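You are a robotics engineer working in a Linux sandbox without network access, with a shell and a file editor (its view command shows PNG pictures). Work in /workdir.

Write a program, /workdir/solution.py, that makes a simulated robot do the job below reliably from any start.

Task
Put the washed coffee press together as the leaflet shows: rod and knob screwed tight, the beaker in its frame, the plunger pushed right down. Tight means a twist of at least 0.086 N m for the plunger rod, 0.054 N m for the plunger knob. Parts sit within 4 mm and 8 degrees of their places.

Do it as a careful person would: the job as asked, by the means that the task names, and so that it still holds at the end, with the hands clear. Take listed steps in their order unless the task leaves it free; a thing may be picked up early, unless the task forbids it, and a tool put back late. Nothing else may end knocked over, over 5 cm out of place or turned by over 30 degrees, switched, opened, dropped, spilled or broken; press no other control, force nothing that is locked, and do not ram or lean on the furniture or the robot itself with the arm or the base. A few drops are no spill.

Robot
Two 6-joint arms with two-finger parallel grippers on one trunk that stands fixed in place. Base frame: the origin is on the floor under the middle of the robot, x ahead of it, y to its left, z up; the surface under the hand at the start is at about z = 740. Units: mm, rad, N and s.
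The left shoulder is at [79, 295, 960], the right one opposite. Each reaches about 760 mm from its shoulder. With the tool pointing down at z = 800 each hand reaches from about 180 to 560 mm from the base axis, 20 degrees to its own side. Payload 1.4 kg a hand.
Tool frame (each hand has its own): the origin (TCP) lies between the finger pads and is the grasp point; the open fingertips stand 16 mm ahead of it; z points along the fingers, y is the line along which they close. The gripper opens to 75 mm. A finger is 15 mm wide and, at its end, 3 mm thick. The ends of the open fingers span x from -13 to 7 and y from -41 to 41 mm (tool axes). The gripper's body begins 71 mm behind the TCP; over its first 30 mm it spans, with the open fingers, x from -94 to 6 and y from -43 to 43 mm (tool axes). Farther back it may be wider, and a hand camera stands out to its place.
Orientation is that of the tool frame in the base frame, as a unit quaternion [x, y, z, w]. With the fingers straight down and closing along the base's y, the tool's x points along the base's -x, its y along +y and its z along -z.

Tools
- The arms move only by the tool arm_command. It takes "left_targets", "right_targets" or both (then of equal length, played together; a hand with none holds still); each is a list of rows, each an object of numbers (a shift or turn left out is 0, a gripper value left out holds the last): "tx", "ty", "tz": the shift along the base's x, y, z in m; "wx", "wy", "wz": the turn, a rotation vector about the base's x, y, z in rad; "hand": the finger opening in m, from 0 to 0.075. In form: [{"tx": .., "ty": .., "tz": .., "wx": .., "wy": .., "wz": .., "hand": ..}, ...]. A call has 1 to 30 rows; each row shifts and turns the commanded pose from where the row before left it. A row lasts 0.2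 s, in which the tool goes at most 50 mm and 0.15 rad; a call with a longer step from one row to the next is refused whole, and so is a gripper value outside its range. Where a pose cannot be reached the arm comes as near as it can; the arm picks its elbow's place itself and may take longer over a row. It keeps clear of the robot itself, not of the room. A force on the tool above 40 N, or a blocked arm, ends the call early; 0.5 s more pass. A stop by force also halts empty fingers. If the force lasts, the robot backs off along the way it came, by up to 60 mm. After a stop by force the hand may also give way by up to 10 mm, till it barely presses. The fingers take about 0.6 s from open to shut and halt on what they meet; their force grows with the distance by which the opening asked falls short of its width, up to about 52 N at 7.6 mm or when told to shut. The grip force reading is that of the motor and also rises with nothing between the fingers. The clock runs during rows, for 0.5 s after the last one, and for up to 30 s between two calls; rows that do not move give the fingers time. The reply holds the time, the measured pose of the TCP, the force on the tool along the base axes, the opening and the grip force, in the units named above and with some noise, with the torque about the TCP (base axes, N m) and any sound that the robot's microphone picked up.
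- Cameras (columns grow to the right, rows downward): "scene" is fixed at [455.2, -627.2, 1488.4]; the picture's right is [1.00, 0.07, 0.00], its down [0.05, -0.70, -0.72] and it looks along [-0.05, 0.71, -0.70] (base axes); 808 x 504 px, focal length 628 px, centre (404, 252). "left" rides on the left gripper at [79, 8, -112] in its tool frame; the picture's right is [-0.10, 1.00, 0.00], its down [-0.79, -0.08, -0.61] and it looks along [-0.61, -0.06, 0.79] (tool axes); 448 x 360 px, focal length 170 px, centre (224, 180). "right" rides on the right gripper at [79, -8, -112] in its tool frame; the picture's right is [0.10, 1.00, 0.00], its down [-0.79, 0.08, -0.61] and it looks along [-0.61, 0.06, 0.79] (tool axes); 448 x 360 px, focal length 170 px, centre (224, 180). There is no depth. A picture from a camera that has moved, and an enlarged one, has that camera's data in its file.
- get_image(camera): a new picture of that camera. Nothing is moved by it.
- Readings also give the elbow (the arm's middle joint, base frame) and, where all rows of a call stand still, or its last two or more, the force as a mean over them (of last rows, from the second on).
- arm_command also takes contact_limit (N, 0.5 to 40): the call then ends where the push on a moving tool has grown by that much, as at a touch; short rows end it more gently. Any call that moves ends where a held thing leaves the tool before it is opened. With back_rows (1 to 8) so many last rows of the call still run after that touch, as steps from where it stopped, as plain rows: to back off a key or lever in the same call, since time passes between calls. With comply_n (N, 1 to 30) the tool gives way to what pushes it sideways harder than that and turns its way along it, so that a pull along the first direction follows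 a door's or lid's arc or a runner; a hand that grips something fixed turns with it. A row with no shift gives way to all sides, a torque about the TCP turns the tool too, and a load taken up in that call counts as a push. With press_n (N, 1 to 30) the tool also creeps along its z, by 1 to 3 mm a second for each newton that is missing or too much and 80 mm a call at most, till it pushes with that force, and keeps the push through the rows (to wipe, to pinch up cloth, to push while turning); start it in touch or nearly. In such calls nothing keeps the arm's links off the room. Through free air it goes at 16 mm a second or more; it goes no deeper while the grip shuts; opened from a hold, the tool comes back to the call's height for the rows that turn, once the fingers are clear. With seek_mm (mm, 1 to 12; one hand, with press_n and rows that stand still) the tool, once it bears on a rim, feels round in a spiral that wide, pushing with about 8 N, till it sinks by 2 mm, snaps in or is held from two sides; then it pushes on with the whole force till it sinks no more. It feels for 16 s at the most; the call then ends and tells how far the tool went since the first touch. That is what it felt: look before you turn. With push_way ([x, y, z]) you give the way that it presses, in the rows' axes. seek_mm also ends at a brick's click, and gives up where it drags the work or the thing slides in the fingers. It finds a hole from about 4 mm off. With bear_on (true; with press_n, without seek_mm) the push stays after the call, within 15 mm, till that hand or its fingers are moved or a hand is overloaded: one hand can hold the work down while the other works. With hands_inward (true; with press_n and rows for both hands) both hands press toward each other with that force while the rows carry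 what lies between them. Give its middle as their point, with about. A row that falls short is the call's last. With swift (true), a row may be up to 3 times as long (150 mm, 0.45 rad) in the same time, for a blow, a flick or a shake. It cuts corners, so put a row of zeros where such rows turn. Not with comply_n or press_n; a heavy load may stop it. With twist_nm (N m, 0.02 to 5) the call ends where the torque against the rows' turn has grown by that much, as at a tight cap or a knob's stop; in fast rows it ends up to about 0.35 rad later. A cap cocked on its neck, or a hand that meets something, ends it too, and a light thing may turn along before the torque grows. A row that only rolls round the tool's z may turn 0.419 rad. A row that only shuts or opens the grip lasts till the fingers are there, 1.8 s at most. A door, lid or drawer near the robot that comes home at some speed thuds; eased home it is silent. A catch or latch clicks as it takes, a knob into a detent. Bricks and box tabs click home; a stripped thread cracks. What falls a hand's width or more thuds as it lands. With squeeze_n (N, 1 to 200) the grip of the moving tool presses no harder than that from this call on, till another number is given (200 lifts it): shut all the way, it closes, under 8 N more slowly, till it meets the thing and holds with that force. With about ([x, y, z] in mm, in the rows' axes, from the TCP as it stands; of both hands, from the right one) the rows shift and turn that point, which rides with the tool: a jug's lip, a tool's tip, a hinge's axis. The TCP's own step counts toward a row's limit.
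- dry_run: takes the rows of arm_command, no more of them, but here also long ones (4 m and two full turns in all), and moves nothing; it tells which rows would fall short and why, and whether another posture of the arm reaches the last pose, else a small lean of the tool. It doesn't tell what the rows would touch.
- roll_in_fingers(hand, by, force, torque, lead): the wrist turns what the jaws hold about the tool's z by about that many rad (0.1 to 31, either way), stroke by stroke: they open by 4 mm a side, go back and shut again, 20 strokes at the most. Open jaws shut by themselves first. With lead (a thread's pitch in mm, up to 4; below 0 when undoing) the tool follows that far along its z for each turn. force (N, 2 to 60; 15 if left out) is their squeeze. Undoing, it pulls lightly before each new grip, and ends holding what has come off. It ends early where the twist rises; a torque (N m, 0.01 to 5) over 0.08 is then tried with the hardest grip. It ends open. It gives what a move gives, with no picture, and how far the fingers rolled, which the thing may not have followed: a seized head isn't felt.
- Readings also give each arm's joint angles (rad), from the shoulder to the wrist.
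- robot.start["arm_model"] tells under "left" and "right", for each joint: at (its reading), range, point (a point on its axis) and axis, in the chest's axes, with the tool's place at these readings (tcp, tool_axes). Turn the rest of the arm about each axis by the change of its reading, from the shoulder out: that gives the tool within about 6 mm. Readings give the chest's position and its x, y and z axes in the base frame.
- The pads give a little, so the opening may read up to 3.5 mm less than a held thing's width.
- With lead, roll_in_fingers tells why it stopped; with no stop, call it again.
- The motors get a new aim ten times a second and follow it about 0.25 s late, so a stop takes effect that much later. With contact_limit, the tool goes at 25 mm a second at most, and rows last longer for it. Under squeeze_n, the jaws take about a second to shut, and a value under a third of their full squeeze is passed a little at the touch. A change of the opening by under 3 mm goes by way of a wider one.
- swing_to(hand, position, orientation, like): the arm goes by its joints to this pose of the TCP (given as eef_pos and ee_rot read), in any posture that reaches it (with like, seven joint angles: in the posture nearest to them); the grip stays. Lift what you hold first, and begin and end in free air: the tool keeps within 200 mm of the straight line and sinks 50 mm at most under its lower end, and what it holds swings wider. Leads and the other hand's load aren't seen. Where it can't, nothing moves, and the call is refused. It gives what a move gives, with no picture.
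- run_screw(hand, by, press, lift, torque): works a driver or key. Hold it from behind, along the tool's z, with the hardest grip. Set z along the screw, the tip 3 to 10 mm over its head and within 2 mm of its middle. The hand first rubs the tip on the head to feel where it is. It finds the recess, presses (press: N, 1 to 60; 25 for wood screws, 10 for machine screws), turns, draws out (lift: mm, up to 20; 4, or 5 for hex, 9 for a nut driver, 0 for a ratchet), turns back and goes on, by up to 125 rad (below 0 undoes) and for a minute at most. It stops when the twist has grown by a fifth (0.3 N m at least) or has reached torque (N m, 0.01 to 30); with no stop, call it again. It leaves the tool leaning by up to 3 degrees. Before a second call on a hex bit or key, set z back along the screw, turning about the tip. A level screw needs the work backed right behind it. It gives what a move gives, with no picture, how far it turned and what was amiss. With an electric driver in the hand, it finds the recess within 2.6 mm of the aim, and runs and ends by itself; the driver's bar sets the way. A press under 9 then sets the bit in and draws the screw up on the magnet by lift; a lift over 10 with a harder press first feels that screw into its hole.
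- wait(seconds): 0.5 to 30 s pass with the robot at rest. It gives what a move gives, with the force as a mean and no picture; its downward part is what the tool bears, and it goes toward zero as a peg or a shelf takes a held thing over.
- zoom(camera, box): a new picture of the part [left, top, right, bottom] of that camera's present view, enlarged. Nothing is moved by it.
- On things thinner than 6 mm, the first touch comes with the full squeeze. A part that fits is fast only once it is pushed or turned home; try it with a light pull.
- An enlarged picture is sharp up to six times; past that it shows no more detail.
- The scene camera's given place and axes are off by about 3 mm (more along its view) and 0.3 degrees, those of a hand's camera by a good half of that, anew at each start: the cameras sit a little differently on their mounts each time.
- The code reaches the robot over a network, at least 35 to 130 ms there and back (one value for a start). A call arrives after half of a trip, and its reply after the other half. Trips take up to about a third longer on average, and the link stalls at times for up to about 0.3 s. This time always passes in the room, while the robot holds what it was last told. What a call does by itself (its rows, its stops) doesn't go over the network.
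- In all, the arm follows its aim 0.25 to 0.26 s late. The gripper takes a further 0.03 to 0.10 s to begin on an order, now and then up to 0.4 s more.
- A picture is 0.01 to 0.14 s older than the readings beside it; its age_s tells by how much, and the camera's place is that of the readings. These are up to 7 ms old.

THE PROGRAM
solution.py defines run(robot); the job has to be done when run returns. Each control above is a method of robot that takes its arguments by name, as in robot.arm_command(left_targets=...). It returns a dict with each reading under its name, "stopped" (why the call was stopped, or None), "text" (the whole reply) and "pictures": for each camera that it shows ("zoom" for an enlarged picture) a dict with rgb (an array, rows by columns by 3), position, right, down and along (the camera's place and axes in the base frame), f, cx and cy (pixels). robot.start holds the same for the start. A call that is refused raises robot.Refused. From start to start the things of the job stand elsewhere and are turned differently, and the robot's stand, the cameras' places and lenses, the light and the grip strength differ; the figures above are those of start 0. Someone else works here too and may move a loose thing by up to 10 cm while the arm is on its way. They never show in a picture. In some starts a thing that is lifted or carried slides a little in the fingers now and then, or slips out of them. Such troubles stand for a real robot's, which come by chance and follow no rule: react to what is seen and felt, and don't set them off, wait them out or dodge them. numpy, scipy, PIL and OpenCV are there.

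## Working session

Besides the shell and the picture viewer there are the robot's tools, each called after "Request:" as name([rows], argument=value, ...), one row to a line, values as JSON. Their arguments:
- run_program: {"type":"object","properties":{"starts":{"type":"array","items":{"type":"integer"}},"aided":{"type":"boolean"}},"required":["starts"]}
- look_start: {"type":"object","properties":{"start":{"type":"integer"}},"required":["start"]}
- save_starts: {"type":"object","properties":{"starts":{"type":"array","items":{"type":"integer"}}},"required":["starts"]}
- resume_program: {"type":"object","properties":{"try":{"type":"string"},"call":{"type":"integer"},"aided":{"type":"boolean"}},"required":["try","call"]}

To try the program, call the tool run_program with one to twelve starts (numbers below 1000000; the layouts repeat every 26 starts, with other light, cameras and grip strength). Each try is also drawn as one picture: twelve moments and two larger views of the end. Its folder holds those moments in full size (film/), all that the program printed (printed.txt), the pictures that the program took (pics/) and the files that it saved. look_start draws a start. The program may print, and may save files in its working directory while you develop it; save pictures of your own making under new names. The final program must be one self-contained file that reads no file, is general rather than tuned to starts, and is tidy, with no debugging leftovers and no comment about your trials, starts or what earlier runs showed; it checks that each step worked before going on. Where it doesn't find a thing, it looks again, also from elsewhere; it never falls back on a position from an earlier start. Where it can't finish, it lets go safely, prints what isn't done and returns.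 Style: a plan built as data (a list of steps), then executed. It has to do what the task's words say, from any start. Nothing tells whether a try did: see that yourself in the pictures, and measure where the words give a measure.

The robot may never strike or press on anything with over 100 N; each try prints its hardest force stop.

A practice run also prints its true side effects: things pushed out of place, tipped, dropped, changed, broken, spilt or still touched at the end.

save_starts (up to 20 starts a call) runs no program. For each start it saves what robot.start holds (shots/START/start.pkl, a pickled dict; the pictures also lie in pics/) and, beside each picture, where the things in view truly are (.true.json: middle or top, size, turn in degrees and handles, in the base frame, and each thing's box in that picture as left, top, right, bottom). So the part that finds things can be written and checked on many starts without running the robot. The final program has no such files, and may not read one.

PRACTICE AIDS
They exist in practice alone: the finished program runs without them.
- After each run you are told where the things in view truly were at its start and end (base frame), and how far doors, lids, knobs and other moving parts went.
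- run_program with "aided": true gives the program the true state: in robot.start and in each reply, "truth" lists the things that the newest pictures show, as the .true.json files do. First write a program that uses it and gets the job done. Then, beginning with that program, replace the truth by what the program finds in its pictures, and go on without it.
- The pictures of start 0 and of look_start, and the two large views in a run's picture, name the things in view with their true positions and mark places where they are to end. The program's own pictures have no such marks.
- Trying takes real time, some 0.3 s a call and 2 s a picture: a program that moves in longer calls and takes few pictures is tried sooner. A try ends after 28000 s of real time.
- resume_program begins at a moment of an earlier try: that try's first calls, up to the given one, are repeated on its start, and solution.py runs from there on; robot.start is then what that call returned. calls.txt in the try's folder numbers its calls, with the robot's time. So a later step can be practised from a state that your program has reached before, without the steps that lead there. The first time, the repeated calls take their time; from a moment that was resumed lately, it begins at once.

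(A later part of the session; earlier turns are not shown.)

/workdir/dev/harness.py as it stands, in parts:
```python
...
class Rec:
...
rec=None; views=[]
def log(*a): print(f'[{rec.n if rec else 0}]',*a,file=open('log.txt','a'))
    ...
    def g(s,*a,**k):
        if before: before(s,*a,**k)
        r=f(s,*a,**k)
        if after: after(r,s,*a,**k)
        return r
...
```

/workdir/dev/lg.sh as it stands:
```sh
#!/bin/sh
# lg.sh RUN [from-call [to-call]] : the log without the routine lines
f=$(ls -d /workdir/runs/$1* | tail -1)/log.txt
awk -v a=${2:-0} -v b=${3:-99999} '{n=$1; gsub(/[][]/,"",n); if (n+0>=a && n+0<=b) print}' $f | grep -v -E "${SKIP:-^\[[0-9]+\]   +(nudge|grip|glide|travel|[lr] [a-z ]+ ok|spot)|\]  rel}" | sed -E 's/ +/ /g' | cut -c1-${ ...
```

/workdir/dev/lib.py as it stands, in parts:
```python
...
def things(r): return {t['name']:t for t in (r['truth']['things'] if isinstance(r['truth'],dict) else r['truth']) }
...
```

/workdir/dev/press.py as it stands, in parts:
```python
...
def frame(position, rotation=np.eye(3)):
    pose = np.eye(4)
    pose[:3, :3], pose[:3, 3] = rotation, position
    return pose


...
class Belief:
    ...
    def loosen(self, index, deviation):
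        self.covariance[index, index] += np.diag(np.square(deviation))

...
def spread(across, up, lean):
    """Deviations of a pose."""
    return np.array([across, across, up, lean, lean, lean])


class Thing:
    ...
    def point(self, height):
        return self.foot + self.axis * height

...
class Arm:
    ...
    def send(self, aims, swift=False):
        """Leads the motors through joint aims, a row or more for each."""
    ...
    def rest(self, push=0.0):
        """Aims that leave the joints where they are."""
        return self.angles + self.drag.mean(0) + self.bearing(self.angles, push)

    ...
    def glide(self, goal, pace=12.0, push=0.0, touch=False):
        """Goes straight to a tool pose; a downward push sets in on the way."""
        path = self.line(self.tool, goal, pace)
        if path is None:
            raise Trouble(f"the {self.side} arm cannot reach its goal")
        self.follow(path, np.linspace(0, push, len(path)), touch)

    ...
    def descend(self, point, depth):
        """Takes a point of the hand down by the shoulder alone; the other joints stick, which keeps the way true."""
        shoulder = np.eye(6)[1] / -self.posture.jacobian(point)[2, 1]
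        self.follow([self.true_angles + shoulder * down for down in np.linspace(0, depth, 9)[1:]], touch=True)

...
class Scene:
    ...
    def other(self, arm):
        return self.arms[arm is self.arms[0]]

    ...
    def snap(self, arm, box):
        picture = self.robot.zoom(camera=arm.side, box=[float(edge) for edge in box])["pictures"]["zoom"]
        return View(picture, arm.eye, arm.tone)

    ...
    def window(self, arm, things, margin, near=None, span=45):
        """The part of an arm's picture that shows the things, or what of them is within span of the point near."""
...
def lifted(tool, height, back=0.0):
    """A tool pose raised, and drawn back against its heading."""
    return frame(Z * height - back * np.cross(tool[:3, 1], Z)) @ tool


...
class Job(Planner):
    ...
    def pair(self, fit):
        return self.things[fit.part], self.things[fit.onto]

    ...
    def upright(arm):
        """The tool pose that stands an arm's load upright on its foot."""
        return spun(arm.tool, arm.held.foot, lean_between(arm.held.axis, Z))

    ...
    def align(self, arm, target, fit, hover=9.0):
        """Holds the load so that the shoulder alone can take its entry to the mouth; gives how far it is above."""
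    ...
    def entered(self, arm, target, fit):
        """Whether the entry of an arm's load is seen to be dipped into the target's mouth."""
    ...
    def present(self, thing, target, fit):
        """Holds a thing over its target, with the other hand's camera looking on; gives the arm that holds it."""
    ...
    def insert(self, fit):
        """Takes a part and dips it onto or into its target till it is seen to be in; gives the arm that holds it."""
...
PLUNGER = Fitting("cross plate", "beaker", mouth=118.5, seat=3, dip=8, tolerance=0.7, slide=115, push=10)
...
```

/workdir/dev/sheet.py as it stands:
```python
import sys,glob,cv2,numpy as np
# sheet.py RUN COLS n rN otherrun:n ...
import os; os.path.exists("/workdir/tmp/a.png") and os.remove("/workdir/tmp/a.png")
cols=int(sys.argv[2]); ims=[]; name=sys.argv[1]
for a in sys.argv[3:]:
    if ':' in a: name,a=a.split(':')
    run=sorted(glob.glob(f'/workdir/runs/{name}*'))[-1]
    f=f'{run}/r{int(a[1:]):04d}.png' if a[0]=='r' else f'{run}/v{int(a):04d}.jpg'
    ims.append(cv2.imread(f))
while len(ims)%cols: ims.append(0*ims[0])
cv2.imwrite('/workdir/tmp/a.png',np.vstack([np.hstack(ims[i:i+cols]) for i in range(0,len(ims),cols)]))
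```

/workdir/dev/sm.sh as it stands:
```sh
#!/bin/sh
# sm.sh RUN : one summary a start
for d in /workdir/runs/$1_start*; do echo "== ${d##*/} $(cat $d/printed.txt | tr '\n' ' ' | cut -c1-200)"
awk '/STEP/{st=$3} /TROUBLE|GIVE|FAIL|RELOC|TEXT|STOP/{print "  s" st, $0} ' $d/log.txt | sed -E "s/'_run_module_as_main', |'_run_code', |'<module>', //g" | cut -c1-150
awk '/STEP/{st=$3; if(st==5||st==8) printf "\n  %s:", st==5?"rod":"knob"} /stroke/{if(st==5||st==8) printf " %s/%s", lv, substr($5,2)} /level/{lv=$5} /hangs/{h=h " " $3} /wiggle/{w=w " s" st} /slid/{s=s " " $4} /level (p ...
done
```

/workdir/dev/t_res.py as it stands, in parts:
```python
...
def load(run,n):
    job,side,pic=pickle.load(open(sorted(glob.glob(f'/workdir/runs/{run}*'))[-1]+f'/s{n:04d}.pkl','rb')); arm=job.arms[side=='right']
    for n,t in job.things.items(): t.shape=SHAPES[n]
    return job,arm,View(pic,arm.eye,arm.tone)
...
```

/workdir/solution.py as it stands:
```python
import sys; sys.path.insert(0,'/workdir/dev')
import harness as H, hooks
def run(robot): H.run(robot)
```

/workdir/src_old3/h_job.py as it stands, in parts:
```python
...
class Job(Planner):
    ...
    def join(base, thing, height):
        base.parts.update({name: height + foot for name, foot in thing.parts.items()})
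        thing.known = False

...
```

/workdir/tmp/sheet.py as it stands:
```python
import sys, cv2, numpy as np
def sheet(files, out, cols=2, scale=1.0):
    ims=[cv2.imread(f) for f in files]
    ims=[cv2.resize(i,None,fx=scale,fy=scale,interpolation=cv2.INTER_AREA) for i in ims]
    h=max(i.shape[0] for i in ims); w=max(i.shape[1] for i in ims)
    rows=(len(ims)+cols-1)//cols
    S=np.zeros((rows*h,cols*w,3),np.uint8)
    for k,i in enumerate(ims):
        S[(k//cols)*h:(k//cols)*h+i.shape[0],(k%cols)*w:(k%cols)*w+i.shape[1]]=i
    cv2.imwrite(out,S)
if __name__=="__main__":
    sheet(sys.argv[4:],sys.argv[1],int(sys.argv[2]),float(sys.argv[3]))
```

```bash
cd /workdir; for s in 187 183; do n=$(grep "STEP 11" runs/048_start$s/log.txt | sed -E 's/\[([0-9]+)\].*/\1/'); SKIP='nudge|  [lr] (rod|lid|knob|beaker)|spot . \[\]|travel' W=130 dev/lg.sh 048_start$s $n | tail -32; done; grep -h "grip . 0 " runs/048_*/log.txt | awk '{printf "%d\n",$NF}' | sort -n | uniq -c | tr '\n' ';'
```

```text
[517] grip l 75.0 -> 75.0
[519] glide l miss [-0.3 0.2 -5.2 0.4 0. 0.2]
[521] glide l miss [-0.4 -0.3 -0.6 0.2 0.1 0.1]
[523] grip l 0 -> 64.9
[524] glide l miss [ 1.3 -2.7 11.9 -1.1 -0.6 0. ]
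[527] l frame NO - sd2.2 
[530] r frame ok q0.65 n233 s0.8 sd2.5 [ 0. 0. -0.]
[532] r frame ok q0.65 n171 s0.9 sd0.2 [ 0. 0. -0.]
[533] l frame NO - sd1.1 
[533] rel [-6.3 2.9 61. ] lean [-0.8 -1.3]
[534] glide l miss [ 1.9 1.8 0.3 -0.3 -0.4 0.1]
[535] r frame ok q0.68 n101 s1.5 sd0.2 [ 0. 0. -0.]
[536] l frame ok q0.73 n88 s0.7 sd1.2 [ 0. -0. -0.]
[536] rel [-1.7 -1.4 8.2] lean [-0.3 -0.6]
[541] r frame ok q0.55 n111 s1.6 sd0.2 [ 0. 0. -0.]
[542] l frame ok q0.70 n101 s1.4 sd0.9 [ 0. 0. -0.]
[542] rel [ 1.9 -1.1 10. ] lean [-0.2 -0.1]
[542] aligned 10.0
[543] descend 21.0
[544] r frame ok q0.77 n96 s2.1 sd2.0 [-2.1 2. -0. ]
[545] l frame ok q0.63 n78 s1.4 sd1.3 [ 0. 0. -0.]
[545] rel [ -0.9 0. -12.5] lean [-1.6 -2. ]
[545] inserted
[546] glide l miss [ 4.5 -1.8 3.5 -0.6 -1. 0.1]
[546] slid to 6.3 2.6
[548] grip l 75.0 -> 75.1
[549] glide l miss [-1.4 3.3 -2.3 0.8 0.6 -0.1]
[550] l frame ok q0.55 n167 s0.4 sd3.6 [-0.5 1. 0. ]
[551] r frame ok q0.60 n110 s2.1 sd1.3 [-2.2 -1.9 -0.1]
[551] level beaker True 5.6 [499.5 -85.4]
[551] STEP 12 take the hands clear t 1086.8 08:39:33
[553] END 1098.9 08:39:37
[503] grip l 0 -> 65.5
[504] glide l miss [ 0.1 -2.6 6.9 -0.6 -0.3 -0.1]
[507] l frame NO - sd2.2 
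[510] r frame ok q0.64 n215 s1.2 sd2.3 [ 0. -0.1 -0. ]
[512] r frame ok q0.64 n169 s1.2 sd0.2 [ 0.1 0. -0. ]
[513] l frame ok q0.39 n22 s1.8 sd1.3 [-0.3 -0.1 0. ]
[513] rel [-1.1 6.2 63. ] lean [-0.7 -2.1]
[514] glide l miss [ 1.2 -0.7 2.2 -0.1 -0.5 -0.2]
[515] r frame ok q0.58 n97 s1.4 sd0.2 [ 0. 0. -0.]
[516] l frame ok q0.48 n74 s1.7 sd1.2 [ 0.1 -0.1 -0. ]
[516] rel [0.2 3.4 7.7] lean [-0.4 -0.7]
[523] r frame ok q0.55 n110 s1.8 sd0.2 [ 0. 0. -0.]
[524] l frame ok q0.44 n103 s1.5 sd1.0 [ 0.1 -0.1 -0. ]
[524] rel [ 2.7 -0.7 12.2] lean [0.5 0.6]
[529] r frame ok q0.56 n108 s2.0 sd0.2 [ 0. 0. -0.]
[530] l frame ok q0.49 n104 s1.9 sd0.8 [ 0. -0.1 -0. ]
[530] rel [ 2.5 -1.7 13.3] lean [0.7 0.8]
[530] aligned 13.3
[531] descend 24.3
[532] r frame ok q0.63 n92 s2.2 sd2.0 [-1.3 1. -0. ]
[533] l frame ok q0.50 n79 s1.6 sd1.2 [-0.1 -0.1 -0. ]
[533] rel [-0.4 0.5 -7.3] lean [-0.7 -1.8]
[533] inserted
[534] glide l miss [ 5.5 -1.6 0.6 -0.9 -2.2 -0. ]
[534] slid to 9.2 4.8
[536] grip l 75.0 -> 75.0
[537] glide l miss [-0.2 2.3 -2.4 0.1 0.2 -0. ]
[538] l frame ok q0.48 n152 s1.6 sd3.4 [-0.2 2.5 -0. ]
[539] r frame ok q0.58 n95 s1.7 sd1.4 [-1.1 -1.6 -0. ]
[539] level beaker True 5.6 [498.3 -64.3]
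[539] STEP 12 take the hands clear t 944.0 08:36:05
[541] END 955.9 08:36:10
    172 4;      8 5;      6 6;      3 16;      9 17;      2 18;     46 24;    132 25;      1 55;      1 56;     11 57;      6 58;      5 59;      5 64;      9 65;
```

```bash
cd /workdir; S='nudge|spot . \[\]|  [lr] [a-z ]+ ok'; SKIP="$S" W=130 dev/lg.sh 048_start186 243 275 | grep -v " NO " | head -24; echo; SKIP="$S" W=130 dev/lg.sh 048_start194 272 300 | grep -v " NO " | head -24; echo;  SKIP="$S" W=130 dev/lg.sh 048_start194 500 545 | grep -v " NO "
```

```text
[243] grip l 44 -> 43.8
[245] glide l miss [-0.8 -1.7 -3.3 0.6 0.4 -0.3]
[247] glide l miss [ 1.5 -2.8 -1.5 -0.2 -0.2 -0.1]
[248] glide l miss [ 1.1 -1.6 -1.5 0.1 0. -0.1]
[249] glide l miss [ 0.6 -1.9 -1.4 0.1 -0. -0. ]
[250] glide l miss [ 0.4 -2. -1.4 0.1 0. -0.2]
[255] grip l 0 -> 17.5
[256] STOP stopped in row 10 (left hand): the held thing left the tool; the commanded pose is now the measured one
[257] TROUBLE the left arm stopped in row 10 (left hand): the held thing left the tool; the commanded pose is now the measured one
[257] RECOVER
[259] grip l 18.2 -> 18.1
[260] glide l miss [ 0.3 -0.5 1.8 0.3 0.2 -0. ]
[261] glide l miss [ 1.7 -1.5 3.7 -0. -0. 0.1]
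[262] glide l miss [ 1.5 -3.2 5.3 -0.3 -0.3 -0. ]
[264] grip r 75.0 -> 75.1
[266] travel l [ 310. 140. 1010.] miss [-1.3 1.2 -1.9 0.8 0.8 -0.1]
[267] spot l [('lid', 349, -137, 2.1)]
[268] grasp lid left tilt 0.55 [-56.6 47.6 87.3 13.6 -0. -0. ]
[270] travel l [ 346.2 -133.2 834.9] miss [ 1.9 -3.7 4.4 -0.6 -0.3 -0.2]
[271] grip l 44 -> 43.8
[273] glide l miss [ 0.5 -1.2 0.9 -0.2 -0.2 -0.2]
[275] glide l miss [-0.3 -0. -1.7 0.1 0.1 -0.2]

[272] travel l [355.7 110.4 835. ] miss [ 2.5 0.6 0.1 -0.1 -0.4 -0.6]
[273] grip l 44 -> 43.8
[275] glide l miss [ 0.1 -0.4 1.1 0.1 0.1 0.2]
[277] glide l miss [-3.4 0.9 -1.9 0.3 0.4 -0.2]
[284] grip l 0 -> 18.0
[285] STOP stopped in row 10 (left hand): the held thing left the tool; the commanded pose is now the measured one
[286] TROUBLE the left arm stopped in row 10 (left hand): the held thing left the tool; the commanded pose is now the measured one
[286] RECOVER
[288] grip l 18.0 -> 17.8
[289] glide l miss [-1.6 1. 0.1 0.1 0.1 -0. ]
[290] glide l miss [-1.6 0.8 -0.8 0.2 0.3 -0. ]
[292] grip r 75.0 -> 75.1
[294] travel l [ 310. 140. 1010.] miss [-0.8 -0.6 -0.2 0.5 0.2 -0.2]
[295] spot l [('lid', 365, 109, 2.2)]
[296] spot l [('lid', 365, 109, 4.3)]
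[296] grasp lid left tilt 0.55 [-33.6 20.8 135. -6.9 -5.3 -8.6]
[298] travel l [361.1 110.5 835.1] miss [-2. -0.5 2.3 -0.2 -0.5 -0.3]
[299] grip l 44 -> 44.2

[500] rel [ 1.4 2.1 -1.3] lean [-0.3 1.7]
[501] descend 6.0
[503] rel [ 1.8 2.7 -0.9] lean [-0.6 2.6]
[504] wiggle
[506] rel [ 2.3 1.7 -1.1] lean [-0.3 2.8]
[507] glide r miss [-0.2 -0.1 0.1 0. -0.1 0.1]
[511] rel [ 5.6 2.7 12. ] lean [-0.2 2.3]
[512] glide r miss [-1.9 -0.7 2.1 0.4 0.1 -0. ]
[514] rel [ 3.8 -0.2 7.3] lean [0.4 0.2]
[518] rel [0.7 0.6 6.2] lean [ 0.4 -0.3]
[518] aligned 6.2
[519] descend 17.2
[521] rel [ 0.5 1. -0.5] lean [ 0.7 -0.6]
[522] descend 6.0
[524] rel [ 0.4 1.3 -0.1] lean [ 0.9 -0.6]
[525] wiggle
[527] rel [-11.7 -7.6 -20. ] lean [ 3.3 -4.7]
[527] inserted
[528] STOP stopped in row 24 (right hand): the arm was blocked; the commanded pose is now the measured one
[529] TROUBLE the right arm stopped in row 24 (right hand): the arm was blocked; the commanded pose is now the measured one ['sink
[530] STOP stopped in row 9 (right hand): the arm was blocked; the commanded pose is now the measured one
[531] TROUBLE the right arm stopped in row 9 (right hand): the arm was blocked; the commanded pose is now the measured one ['sink_
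[532] STOP stopped in row 10 (right hand): the arm was blocked; the commanded pose is now the measured one
[533] TROUBLE the right arm stopped in row 10 (right hand): the arm was blocked; the commanded pose is now the measured one ['sink
[533] slid to 7.1 0.1
[535] grip r 44.6 -> 44.8
[536] glide r miss [-0. -0.6 3.3 0.1 -0.2 -0.1]
[538] level plunger False 3.0 [602.3 -82. ]
[541] travel l [539.8 -47. 953.8] miss [ 0.7 -2.9 5.2 -0.2 -0.8 -0.2]
[542] level plunger True 1.5 [587.6 -90.5]
[542] STEP 11 stand the beaker in its frame t 1060.3 08:38:59
[542] grasp beaker right tilt 1.18 [ 21.6 43.7 113.1 -44.4 -0. -0. ]
[545] travel r [ 528.7 -113.9 817.4] miss [ 1.7 1.5 2.3 0.3 -0.8 0.2]
```

```bash
cd /workdir; S='nudge|spot|  [lr] [a-z ]+ ok| NO |travel|grip'; n=$(grep "STEP 10" runs/048_start185/log.txt | sed -E 's/\[([0-9]+)\].*/\1/'); SKIP="$S" W=110 dev/lg.sh 048_start185 $n 640; for r in 043 045; do echo $r $(dev/sm.sh $r | grep -o "wiggle[^|]*" | tr '\n' ' '); done
```

```text
[404] level knob True 146.4 [329.4 -31. ]
[404] STEP 9 bring the beaker nearer if it stands far off t 810.5 08:34:15
[404] STEP 10 push the plunger right down in the beaker t 810.5 08:34:15
[404] grasp plunger right tilt 0.90 [ 41.6 -3.1 139.5 -7.3 -9.3 -7.5]
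[409] glide r miss [ 0.3 -0.8 0.9 0.2 -0.1 -0.2]
[411] glide r miss [-0.6 -1.1 0.6 0.1 -0.1 0.2]
[413] glide r miss [-1.7 -1.6 -1.3 -0.1 0.1 -0. ]
[420] refit plunger False [0. 0. 0.]
[421] rel [ 1.9 1.5 25.6] lean [-0.7 1.1]
[422] glide r miss [-0.6 -0.1 2.2 0.4 0.1 -0.3]
[424] rel [ 1.4 -3.2 10.7] lean [0.4 0.3]
[432] rel [ 1.5 1.3 12.1] lean [-0.2 0.3]
[439] rel [ 3.4 -1.3 12. ] lean [0.1 0.1]
[447] rel [ 4.1 0. 12.6] lean [-0.1 0. ]
[451] rel [ 1.4 0.7 11.6] lean [-0.2 -0.4]
[451] aligned 11.6
[452] descend 22.6
[454] rel [ 1.9 -0.5 -2.8] lean [ 0.2 -2. ]
[455] descend 6.0
[457] rel [ 1.9 -0.3 -3. ] lean [ 0.2 -2.1]
[458] wiggle
[460] rel [ 3.7 -4.9 -3.7] lean [ 0.8 -1.9]
[461] glide r miss [-1.7 -0.9 -1.4 -0.1 0.3 -0. ]
[465] rel [ 7.4 -4.5 10.4] lean [ 0.6 -1.1]
[466] glide r miss [-1.6 0.1 0.1 0.1 0.1 -0.2]
[468] rel [ 2.6 -0. 8.7] lean [ 0.1 -0.1]
[476] rel [0.3 0.6 7.8] lean [ 0.1 -0.5]
[480] rel [1.3 1.2 8.7] lean [-0. -0.3]
[484] rel [1.6 0.9 9.2] lean [ 0. -0.3]
[484] aligned 9.2
[485] descend 20.2
[487] rel [ 1.2 -0.3 -2. ] lean [ 0.4 -1.6]
[488] descend 6.0
[490] rel [ 1.5 -0.5 -1.9] lean [ 0.5 -1.7]
[491] wiggle
[493] rel [ 3.1 -4. -4. ] lean [ 1.1 -1.9]
[494] glide r miss [-1.2 -0.3 0.1 0. 0.3 0. ]
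[496] rel [ 4.6 -4. 9.1] lean [ 1.1 -1.7]
[497] glide r miss [-1. 1.5 -0.1 0.3 0. -0.1]
[499] rel [ 1.7 -1.1 8.2] lean [ 0.3 -0.1]
[503] rel [0.8 1.2 8.2] lean [-0.1 -0.3]
[506] rel [0.9 1. 8.4] lean [-0. -0.2]
[509] rel [0.9 1.1 8.5] lean [ 0. -0.2]
[512] rel [1.3 0.6 9. ] lean [ 0.1 -0.1]
[512] aligned 9.0
[513] descend 20.0
[515] rel [ 1.8 -0.6 -1.8] lean [ 0.4 -1.1]
[516] descend 6.0
[518] rel [ 2. -0.7 -3.5] lean [ 0.4 -1.1]
[519] wiggle
[521] rel [ 3.7 -2.9 -3.8] lean [ 0.8 -1. ]
[522] glide r miss [-1.2 1.2 -0.7 0. 0.2 0.1]
[526] rel [ 5.9 -1.6 9. ] lean [ 0.7 -0.4]
[527] glide r miss [-0.4 0.5 -1.1 -0.1 0.2 0.1]
[529] rel [1.5 0.7 9.6] lean [-0.1 0. ]
[529] aligned 9.6
[530] descend 20.6
[532] rel [ 1.4 0.9 -1.7] lean [ 0.4 -1.2]
[533] descend 6.0
[535] rel [ 4.6 2.3 -1.9] lean [ 0.2 -1. ]
[536] wiggle
[538] rel [ 7.2 2.1 -2.5] lean [ 0.7 -0.4]
[539] glide r miss [-0.8 1.2 -0.4 0. 0.2 0.1]
[539] TROUBLE the plunger does not go onto the beaker ['_run_module_as_main', '_run_code', '<module>', 'sink_p
[539] RECOVER
[542] glide l miss [-1.1 0.9 -1.1 0.3 0.2 -0.1]
[543] glide l miss [-1.7 0.9 -3.2 0.3 0.4 -0.1]
[544] glide l miss [-0.6 0.8 -2. 0.2 0.3 0. ]
[546] glide r miss [-0.3 0.1 0.5 -0. 0.1 0. ]
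[547] glide r miss [-0.1 0.5 -1.1 -0. 0.1 0. ]
[548] glide r miss [ 0.2 -0.4 0.5 0. 0.1 -0. ]
[553] SET DOWN plunger [506. -44. 740.]
[558] glide r miss [-1.4 -0.6 -1.6 -0. 0.2 0. ]
[561] glide r miss [-0.8 0.6 -1.8 -0.1 0.2 -0. ]
[562] grasp plunger right tilt 0.90 [ 29.6 23.4 107.6 -2.5 -0. -0. ]
[567] glide r miss [-0. 1.1 1.1 0.2 -0.2 -0.1]
[569] glide r miss [-1.4 -1.1 -1.4 -0. 0.2 -0.3]
[573] glide r miss [-0.5 0.8 1.9 0. -0.3 0.1]
[581] rel [-0.3 -1.8 29.3] lean [-0.4 1. ]
[582] glide r miss [-0.7 0.5 -0.2 -0. 0.1 -0.1]
[584] rel [ 2.2 -0.4 9.9] lean [-0. 0.]
[590] rel [1.4 1.3 9.5] lean [-0.3 -0.2]
[593] rel [1.4 1.2 9.7] lean [-0.3 -0.3]
[593] aligned 9.7
[594] descend 20.7
[596] rel [-0.1 -1.6 -7.2] lean [ 0.6 -2.5]
[596] inserted
[597] glide r miss [-0. 0.6 2.5 -0.1 -0. 0. ]
[597] slid to 1.0 8.9
[600] glide r miss [-1.2 0. -1. -0. 0. -0. ]
[602] level plunger False 3.0 [ 562. -121.4]
[606] level plunger False 3.0 [ 562. -121.4]
[610] level plunger False 3.0 [ 562. -121.4]
[610] TROUBLE the plunger is not seen to be down on the beaker ['_run_module_as_main', '_run_code', '<module>'
[610] RECOVER
[619] grasp plunger right tilt 0.55 [19.4 33.1 81.2 34.2 0. 0. ]
[625] glide r miss [ 0.8 0.6 1.5 -0.1 -0.4 -0.1]
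[627] glide r miss [ 0.6 1.1 0.8 -0.1 -0.3 -0.1]
[630] glide r miss [-0. 0.2 2.9 0.1 -0.3 -0.1]
[631] glide r miss [ 6.5 2.9 3.3 0.7 -1.5 -0. ]
[631] slid to 0.2 9.4
[634] glide r miss [-0.5 -0. -1.2 -0.1 0.3 0. ]
[635] level plunger True 1.3 [ 523.5 -137.4]
[635] STEP 11 stand the beaker in its frame t 1146.8 08:41:16
[635] grasp beaker right tilt 1.18 [ 19.3 34.6 133.9 -56.1 0. 0. ]
043 wiggle s9 wiggle s9
045 wiggle s10 s10 s10 wiggle s10 wiggle wiggle s10 wiggle wiggle wiggle wiggle s10 wiggle s10 wiggle s10 wiggle s10 wiggle s10
```

```bash
cd /workdir; cat > dev/t_plunge.py <<'E'
import sys,re,os,glob
for d in sorted(glob.glob('/workdir/runs/0[345]*')):
    r=int(d.split('/')[-1][:3])
    if r<int(sys.argv[1]) or not os.path.exists(d+'/log.txt'): continue
    L=open(d+'/log.txt').read().split('\n'); on=False; out=[]; last=''
    for l in L:
        if 'STEP' in l: on='push the plunger' in l
        if not on: continue
        if '] grasp plunger' in l: out.append(l.split('plunger')[1].split('[')[0].replace('tilt ','').replace('right','r').replace('left','l').strip())
        if ' rel ' in l:
            v=[float(x) for x in re.findall(r'-?\d+\.?\d*',l.split('rel')[1])]
            if last in('descend','wiggle'): out.append(f'{last[0]}({v[0]:.1f},{v[1]:.1f},{v[2]:.1f})')
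            last=''; p=v
        if 'aligned' in l: out.append(f'A({p[0]:.1f},{p[1]:.1f},{p[2]:.0f})')
        if 'descend' in l: last='descend'
        if 'wiggle' in l: last='wiggle'
        if 'inserted' in l: break
    if out: print(os.path.basename(d).replace('_start','_'),' '.join(out[:6]))
E
python3 dev/t_plunge.py 41; diff src_old9/z_run.py src/z_run.py | head -20
```

```text
041_105 r 0.55 A(2.4,0.4,11) d(-0.4,-0.8,-10.5)
041_109 r 0.55 A(2.5,0.5,9) d(-0.3,0.0,-2.8) d(-0.0,-0.3,-2.7) w(-6.4,-2.8,-10.7)
041_111 r 0.55 A(1.4,0.8,9) d(-0.6,-0.9,-3.3) d(-0.5,-0.7,-3.7) w(-7.1,-4.9,-14.0)
041_115 r 0.55 A(2.1,0.7,12) d(-0.8,-0.2,-2.8) d(-0.8,-0.4,-3.1) w(-9.5,1.1,-15.9)
042_109 r 0.55 A(2.6,-0.3,10) d(-0.9,-0.3,-2.8) d(-0.9,-0.4,-2.5) w(-7.1,-1.7,-9.7)
042_110 r 0.55 A(2.5,0.5,10) d(0.4,0.0,-3.7) d(0.7,-0.0,-3.9) w(0.1,0.9,-12.7)
042_113 r 0.55 A(3.6,0.3,10) A(3.5,0.3,10) d(0.8,-0.2,-4.2) d(-0.4,0.9,-4.6) w(-7.9,-1.6,-11.5)
042_115 r 0.55 A(2.3,-0.2,10) A(1.7,0.3,8) d(-0.4,-0.4,-3.3) d(-0.4,-0.4,-3.3) w(-1.7,-0.4,-16.1)
043_116 r 0.90 A(1.0,0.2,8) d(0.1,0.5,-2.7) d(0.4,0.8,-2.4) w(2.8,1.7,-4.9)
043_135 r 0.55 A(1.9,0.3,9) d(-0.3,0.1,-2.0) d(-0.1,-0.1,-2.0) w(-6.9,-1.2,-9.5)
044_130 r 1.10
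044_131 r 0.55 A(2.2,1.2,11) d(-0.6,0.1,-7.4)
044_132 r 0.55 A(2.8,0.5,11) d(-0.1,0.7,-2.9) d(0.1,0.7,-2.8) w(-7.7,-4.3,-12.3)
044_133 r 0.70 A(1.8,0.7,13) d(-0.9,0.3,-2.4) d(-0.8,0.7,-2.2) w(-8.1,-9.7,-18.2)
044_134 r 0.55 A(1.5,0.2,8) d(-0.5,-1.0,-2.4) d(-0.5,-0.9,-2.2) w(-2.2,-0.5,-14.8)
044_136 r 0.55 A(2.6,0.5,11) d(1.2,0.1,-3.0) d(1.0,-5.3,-7.8)
044_137 r 0.55 A(1.6,1.1,10) d(-0.8,0.6,-7.3)
044_138 r 0.55 A(2.7,0.8,14) d(-1.3,0.5,-2.5) d(-0.8,-0.0,-6.9)
044_140 r 0.70 A(1.8,0.8,10) d(0.6,-0.4,-2.3) d(0.7,-0.4,-2.3) w(-8.6,-5.4,-17.7)
044_141 r 0.55 A(2.7,0.6,14) d(-0.0,-0.3,-3.5) d(0.0,-0.6,-3.4) w(-7.2,0.9,-15.4)
044_142 r 0.90 A(2.6,0.9,16) d(1.0,0.3,-1.3) d(0.9,0.6,-1.9) w(-9.9,-5.8,-18.2)
045_156 r 1.25 A(1.0,1.3,10) d(1.2,1.0,-2.6) d(2.1,0.9,-2.8) w(1.3,0.9,-2.9) A(0.7,0.8,7)
045_157 r 0.55 A(2.5,1.3,12) d(0.4,0.6,-3.0) d(0.5,0.5,-2.7) w(-1.1,0.0,-12.9)
045_160 r 0.55 A(2.3,1.2,13) d(-0.2,0.4,-3.1) d(-0.2,0.2,-2.9) w(-0.8,-1.4,-13.9)
045_161 r 0.55 A(1.8,-0.1,9) d(-0.4,-0.4,-3.0) d(-1.0,-0.5,-9.0)
045_163 r 0.55 A(2.0,0.4,12) d(-1.0,-0.1,-9.6)
045_164 r 0.55 A(2.2,1.1,11) d(-0.7,0.1,-2.9) d(-0.8,-0.0,-3.2) w(-8.8,-2.9,-14.4)
045_165 r 0.55 A(2.7,0.3,8) d(-0.9,0.2,-3.6) d(-0.5,-0.1,-4.0) w(-7.0,-0.6,-8.1)
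045_166 r 0.70 A(1.6,1.0,9) d(-0.8,0.9,-1.3) d(-0.8,1.7,-0.8) w(-10.4,-4.9,-17.2)
045_167 r 0.55 A(2.5,0.5,10) d(-0.2,-0.2,-2.7) d(0.1,-0.4,-2.9) w(-6.1,-4.5,-16.5)
045_168 r 1.10 A(1.4,0.3,9) d(0.7,-1.4,-3.7) d(1.5,-1.0,-3.4) w(1.8,-7.0,-28.2)
048_182 r 0.55 A(1.1,1.0,6) d(0.2,0.0,-2.9) d(0.1,-0.2,-12.7)
048_183 r 0.55 A(2.5,0.4,11) d(0.2,-0.5,-4.1) d(-0.7,-0.6,-2.7) w(-5.7,-2.6,-11.8)
048_184 r 0.55 A(2.4,0.4,11) d(-1.3,1.5,-13.7)
048_185 r 0.90 A(1.4,0.7,12) d(1.9,-0.5,-2.8) d(1.9,-0.3,-3.0) w(3.7,-4.9,-3.7) A(1.6,0.9,9)
048_186 r 0.55 A(1.6,0.2,8) d(0.2,-0.8,-2.7) d(0.5,-0.8,-2.6) w(-0.2,-1.4,-15.7)
048_187 r 0.55 A(2.2,0.4,7) d(-0.5,-0.2,-3.9) d(-0.6,-0.9,-9.4)
048_188 r 0.55 A(2.9,-0.0,12) d(-1.0,0.2,-3.5) d(-0.5,-0.2,-3.3) w(-9.6,0.1,-15.3)
048_189 r 0.55 A(1.6,0.3,11) d(0.2,-1.0,-1.3) d(0.2,-0.8,-1.2) w(-5.8,-2.7,-12.0)
048_190 r 0.55 A(2.2,0.5,11) d(-0.5,-0.4,-1.9) d(-0.1,-0.2,-1.7) w(-10.4,0.2,-12.5)
048_191 r 0.55 A(4.0,1.0,11) d(-0.6,0.4,-3.4) d(-0.2,0.2,-3.6) w(-7.6,-1.9,-9.9)
048_192 r 0.70 A(0.8,-0.1,6) d(0.2,-1.1,-2.1) d(1.9,-0.9,-3.0) w(1.1,-2.9,-5.9)
048_194 r 1.10 A(1.3,1.0,10) d(1.4,2.1,-1.3) d(1.8,2.7,-0.9) w(2.3,1.7,-1.1) A(0.7,0.6,6)
7c7
< KNOB = Fitting("knob", "cross plate", mouth=155, seat=148, dip=2.5, tolerance=0.45, push=21, span=70)
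---
> KNOB = Fitting("knob", "cross plate", mouth=155, seat=148, dip=2.5, tolerance=0.45, push=21, squeeze=35, span=70)
13c13
<     ("stand the cross plate within reach of both hands", Job.make_room),
---
>     ("stand the cross plate within reach of both hands", Job.make_room, "cross plate", 0),
20a21
>     ("bring the beaker nearer if it stands far off", Job.make_room, "beaker", 620),
```

```bash
cd /workdir; python3 dev/sheet.py 048_start185 3 450 453 456 459 462 464; SKIP='nudge|spot' W=110 dev/lg.sh 048_start185 450 466
```

```text
[450] l beaker ok q0.60 n149 s3.9 sd0.3 [-0.3 0.3 -0. ]
[450] l plunge ok q0.35 n261 s1.9 sd1.0 [-0.8 0.1 -0.3]
[451] r beaker NO - sd1.3 
[451] r plunge ok q0.56 n134 s1.1 sd0.1 [-0. -0. 0.]
[451] rel [ 1.4 0.7 11.6] lean [-0.2 -0.4]
[451] aligned 11.6
[452] descend 22.6
[453] l beaker ok q0.61 n107 s2.3 sd2.0 [-0. 1.4 -0. ]
[453] l plunge ok q0.36 n293 s1.5 sd2.7 [-0.7 -0.2 0.2]
[454] r beaker NO - sd1.3 
[454] r plunge ok q0.50 n137 s1.0 sd0.8 [0.1 0.1 0.1]
[454] rel [ 1.9 -0.5 -2.8] lean [ 0.2 -2. ]
[455] descend 6.0
[456] l beaker ok q0.61 n124 s2.3 sd2.0 [ 0.8 0.4 -0. ]
[456] l plunge ok q0.36 n283 s1.5 sd2.7 [-0.9 0.1 -0.2]
[457] r beaker NO - sd1.3 
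[457] r plunge ok q0.51 n137 s1.1 sd0.8 [0.1 0. 0.1]
[457] rel [ 1.9 -0.3 -3. ] lean [ 0.2 -2.1]
[458] wiggle
[459] l beaker ok q0.59 n149 s3.4 sd2.0 [-1. 3.7 -0. ]
[459] l plunge ok q0.38 n285 s1.8 sd2.8 [-0.4 1.1 -0.4]
[460] r beaker NO - sd1.2 
[460] r plunge ok q0.52 n139 s1.6 sd0.8 [0.2 0.1 0.1]
[460] rel [ 3.7 -4.9 -3.7] lean [ 0.8 -1.9]
[461] glide r miss [-1.7 -0.9 -1.4 -0.1 0.3 -0. ]
[462] l beaker NO q0.58 n156 s5.2 sd0.4 
[462] l plunge ok q0.36 n268 s1.4 sd1.4 [-1.4 0.1 -0.8]
[463] r beaker NO - sd1.4 
[463] r plunge ok q0.56 n139 s1.2 sd0.4 [ 0. -0. 0.]
[464] l beaker ok q0.62 n182 s1.9 sd3.0 [-1.8 0.2 -0. ]
[464] l plunge ok q0.44 n353 s2.3 sd0.7 [ 0.3 -0.5 -0.4]
[465] r beaker NO - sd1.3 
[465] r plunge ok q0.51 n264 s3.2 sd0.3 [ 0.4 -0.4 -0.2]
[465] rel [ 7.4 -4.5 10.4] lean [ 0.6 -1.1]
[466] glide r miss [-1.6 0.1 0.1 0.1 0.1 -0.2]
```

View /workdir/tmp/a.png

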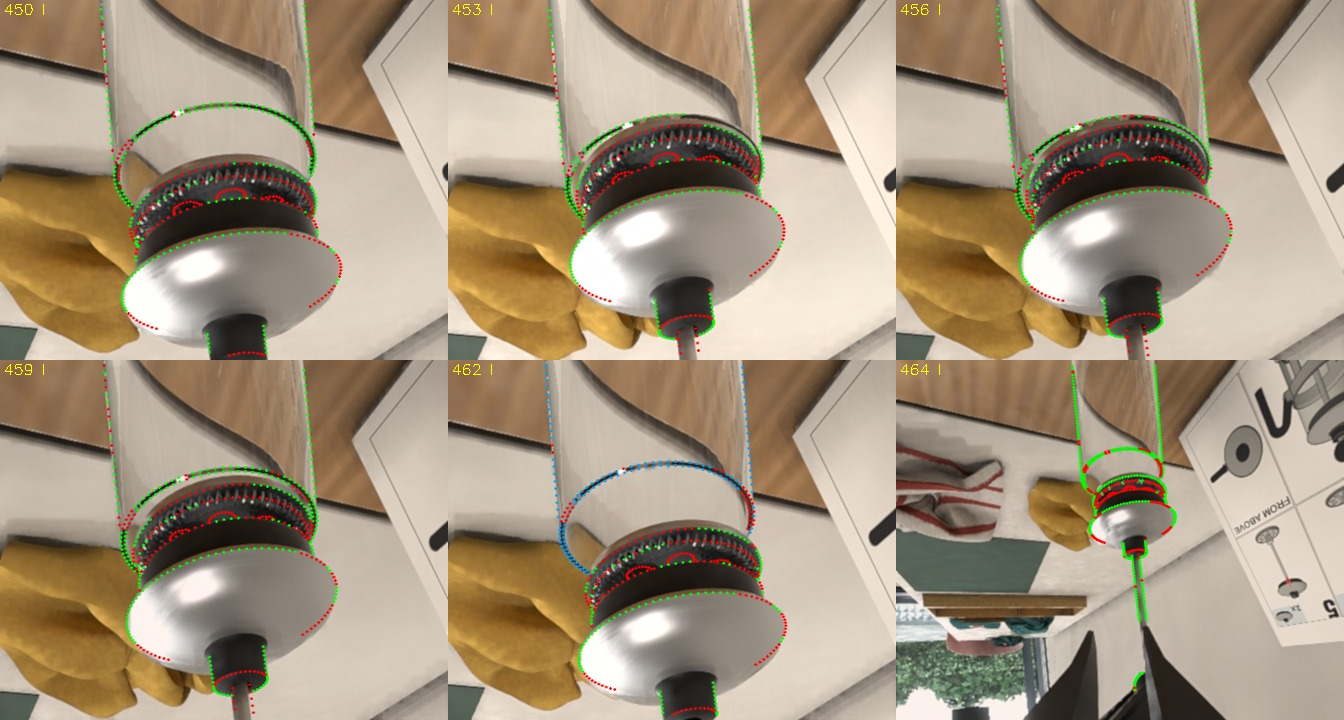

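```bash
cd /workdir; python3 - <<'E'
import json,glob
f=sorted(glob.glob('shots/*/*.true.json')+glob.glob('shots/*/*/*.true.json'))[0]; d=json.load(open(f)); print(str(d)[:500])
E
cat > dev/x_plunge.py <<'E'
import sys; sys.path.insert(0,'/workdir/dev')
import harness as H, hooks
from harness import log
from press import *
def true(job,tag):
    T=H.rec.truth; g=lambda n:np.array(T[n].get('middle') or T[n].get('top'),float)
    b=g('glass beaker'); arm=job.things['cross plate'].holder; p=job.things['cross plate']; be=job.things['beaker']
    fresh=[t['name'] for t in H.rec.last.get('truth',[])]
    lid,knob=g('press lid'),g('plunger knob')
    log('TRUE',tag,'cross',g('cross plate')-b-[0,0,59.25+9],'cross plate' in fresh,'lid',lid-b-[0,0,59.25],'knob',knob-b-[0,0,59.25],'beaker',b,'est',p.foot-be.point(118.5),'F %.1f'%arm.support,'wrist',arm.angles[3]*1000)
def peek(job,arm,tag):
    w=job.other(arm); p=job.things['cross plate']; job.snap(w,job.window(w,[p,job.things['beaker']],3)); true(job,tag)
def experiment(job):
    p,b=job.pair(PLUNGER); p.name='plunger'
    arm=job.present(p,b,PLUNGER)
    for k in range(3):
        h=job.align(arm,b,PLUNGER); peek(job,arm,'aligned')
        arm.descend(p.foot,h+11); peek(job,arm,'dipped')
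        for f in (3,5,7,9,12):
            if (p.foot-b.point(118.5))[2]<-7: break
            arm.send([arm.rest(f-1),arm.rest(f),arm.rest(f)]); peek(job,arm,f'push{f}')
        arm.send([arm.rest()]); job.entered(arm,b,PLUNGER); peek(job,arm,'rest')
        arm.glide(frame(b.point(118.5+12)-p.foot)@job.upright(arm),6,touch=True); peek(job,arm,'lifted')
        if H.rec.truth['glass beaker']['middle'][2]>801: log('TRUE beaker came along'); arm.glide(lifted(arm.tool,-14),4,touch=True); return
        job.belief.loosen(b.index,spread(5,0,0))
def run(robot): H.run(robot,stop=9,extra=experiment)
E
cp dev/x_plunge.py solution.py
```

```text
{'time_s': 0.0, 'things': [{'name': 'cross plate', 'centre': [410.0, -49.0, 749.0], 'size': [58.0, 58.0, 18.0], 'yaw': -40.0, 'tilt': 0, 'foot_top_z': [740.0, 758.0], 'box': [107, 142, 132, 163]}, {'name': 'mesh disc', 'centre': [283.0, 26.0, 759.0], 'size': [60.0, 60.0, 1.0], 'yaw': -48.0, 'tilt': 0, 'foot_top_z': [758.0, 759.0], 'box': [99, 73, 134, 109]}, {'name': 'spring plate', 'centre': [354.0, 90.0, 760.0], 'size': [59.0, 59.0, 4.0], 'yaw': -48.0, 'tilt': 0, 'foot_top_z': [758.0, 762.0], 
```

```bash
cd /workdir; sed -i "s/T\[n\].get('middle') or T\[n\].get('top')/T[n]['centre']/; s/\['middle'\]/['centre']/" dev/x_plunge.py; cp dev/x_plunge.py solution.py; grep -n centre solution.py | cut -c1-120
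```

```text
6:    T=H.rec.truth; g=lambda n:np.array(T[n]['centre'],float)
24:        if H.rec.truth['glass beaker']['centre'][2]>801: log('TRUE beaker came along'); arm.glide(lifted(arm.tool,-14
```

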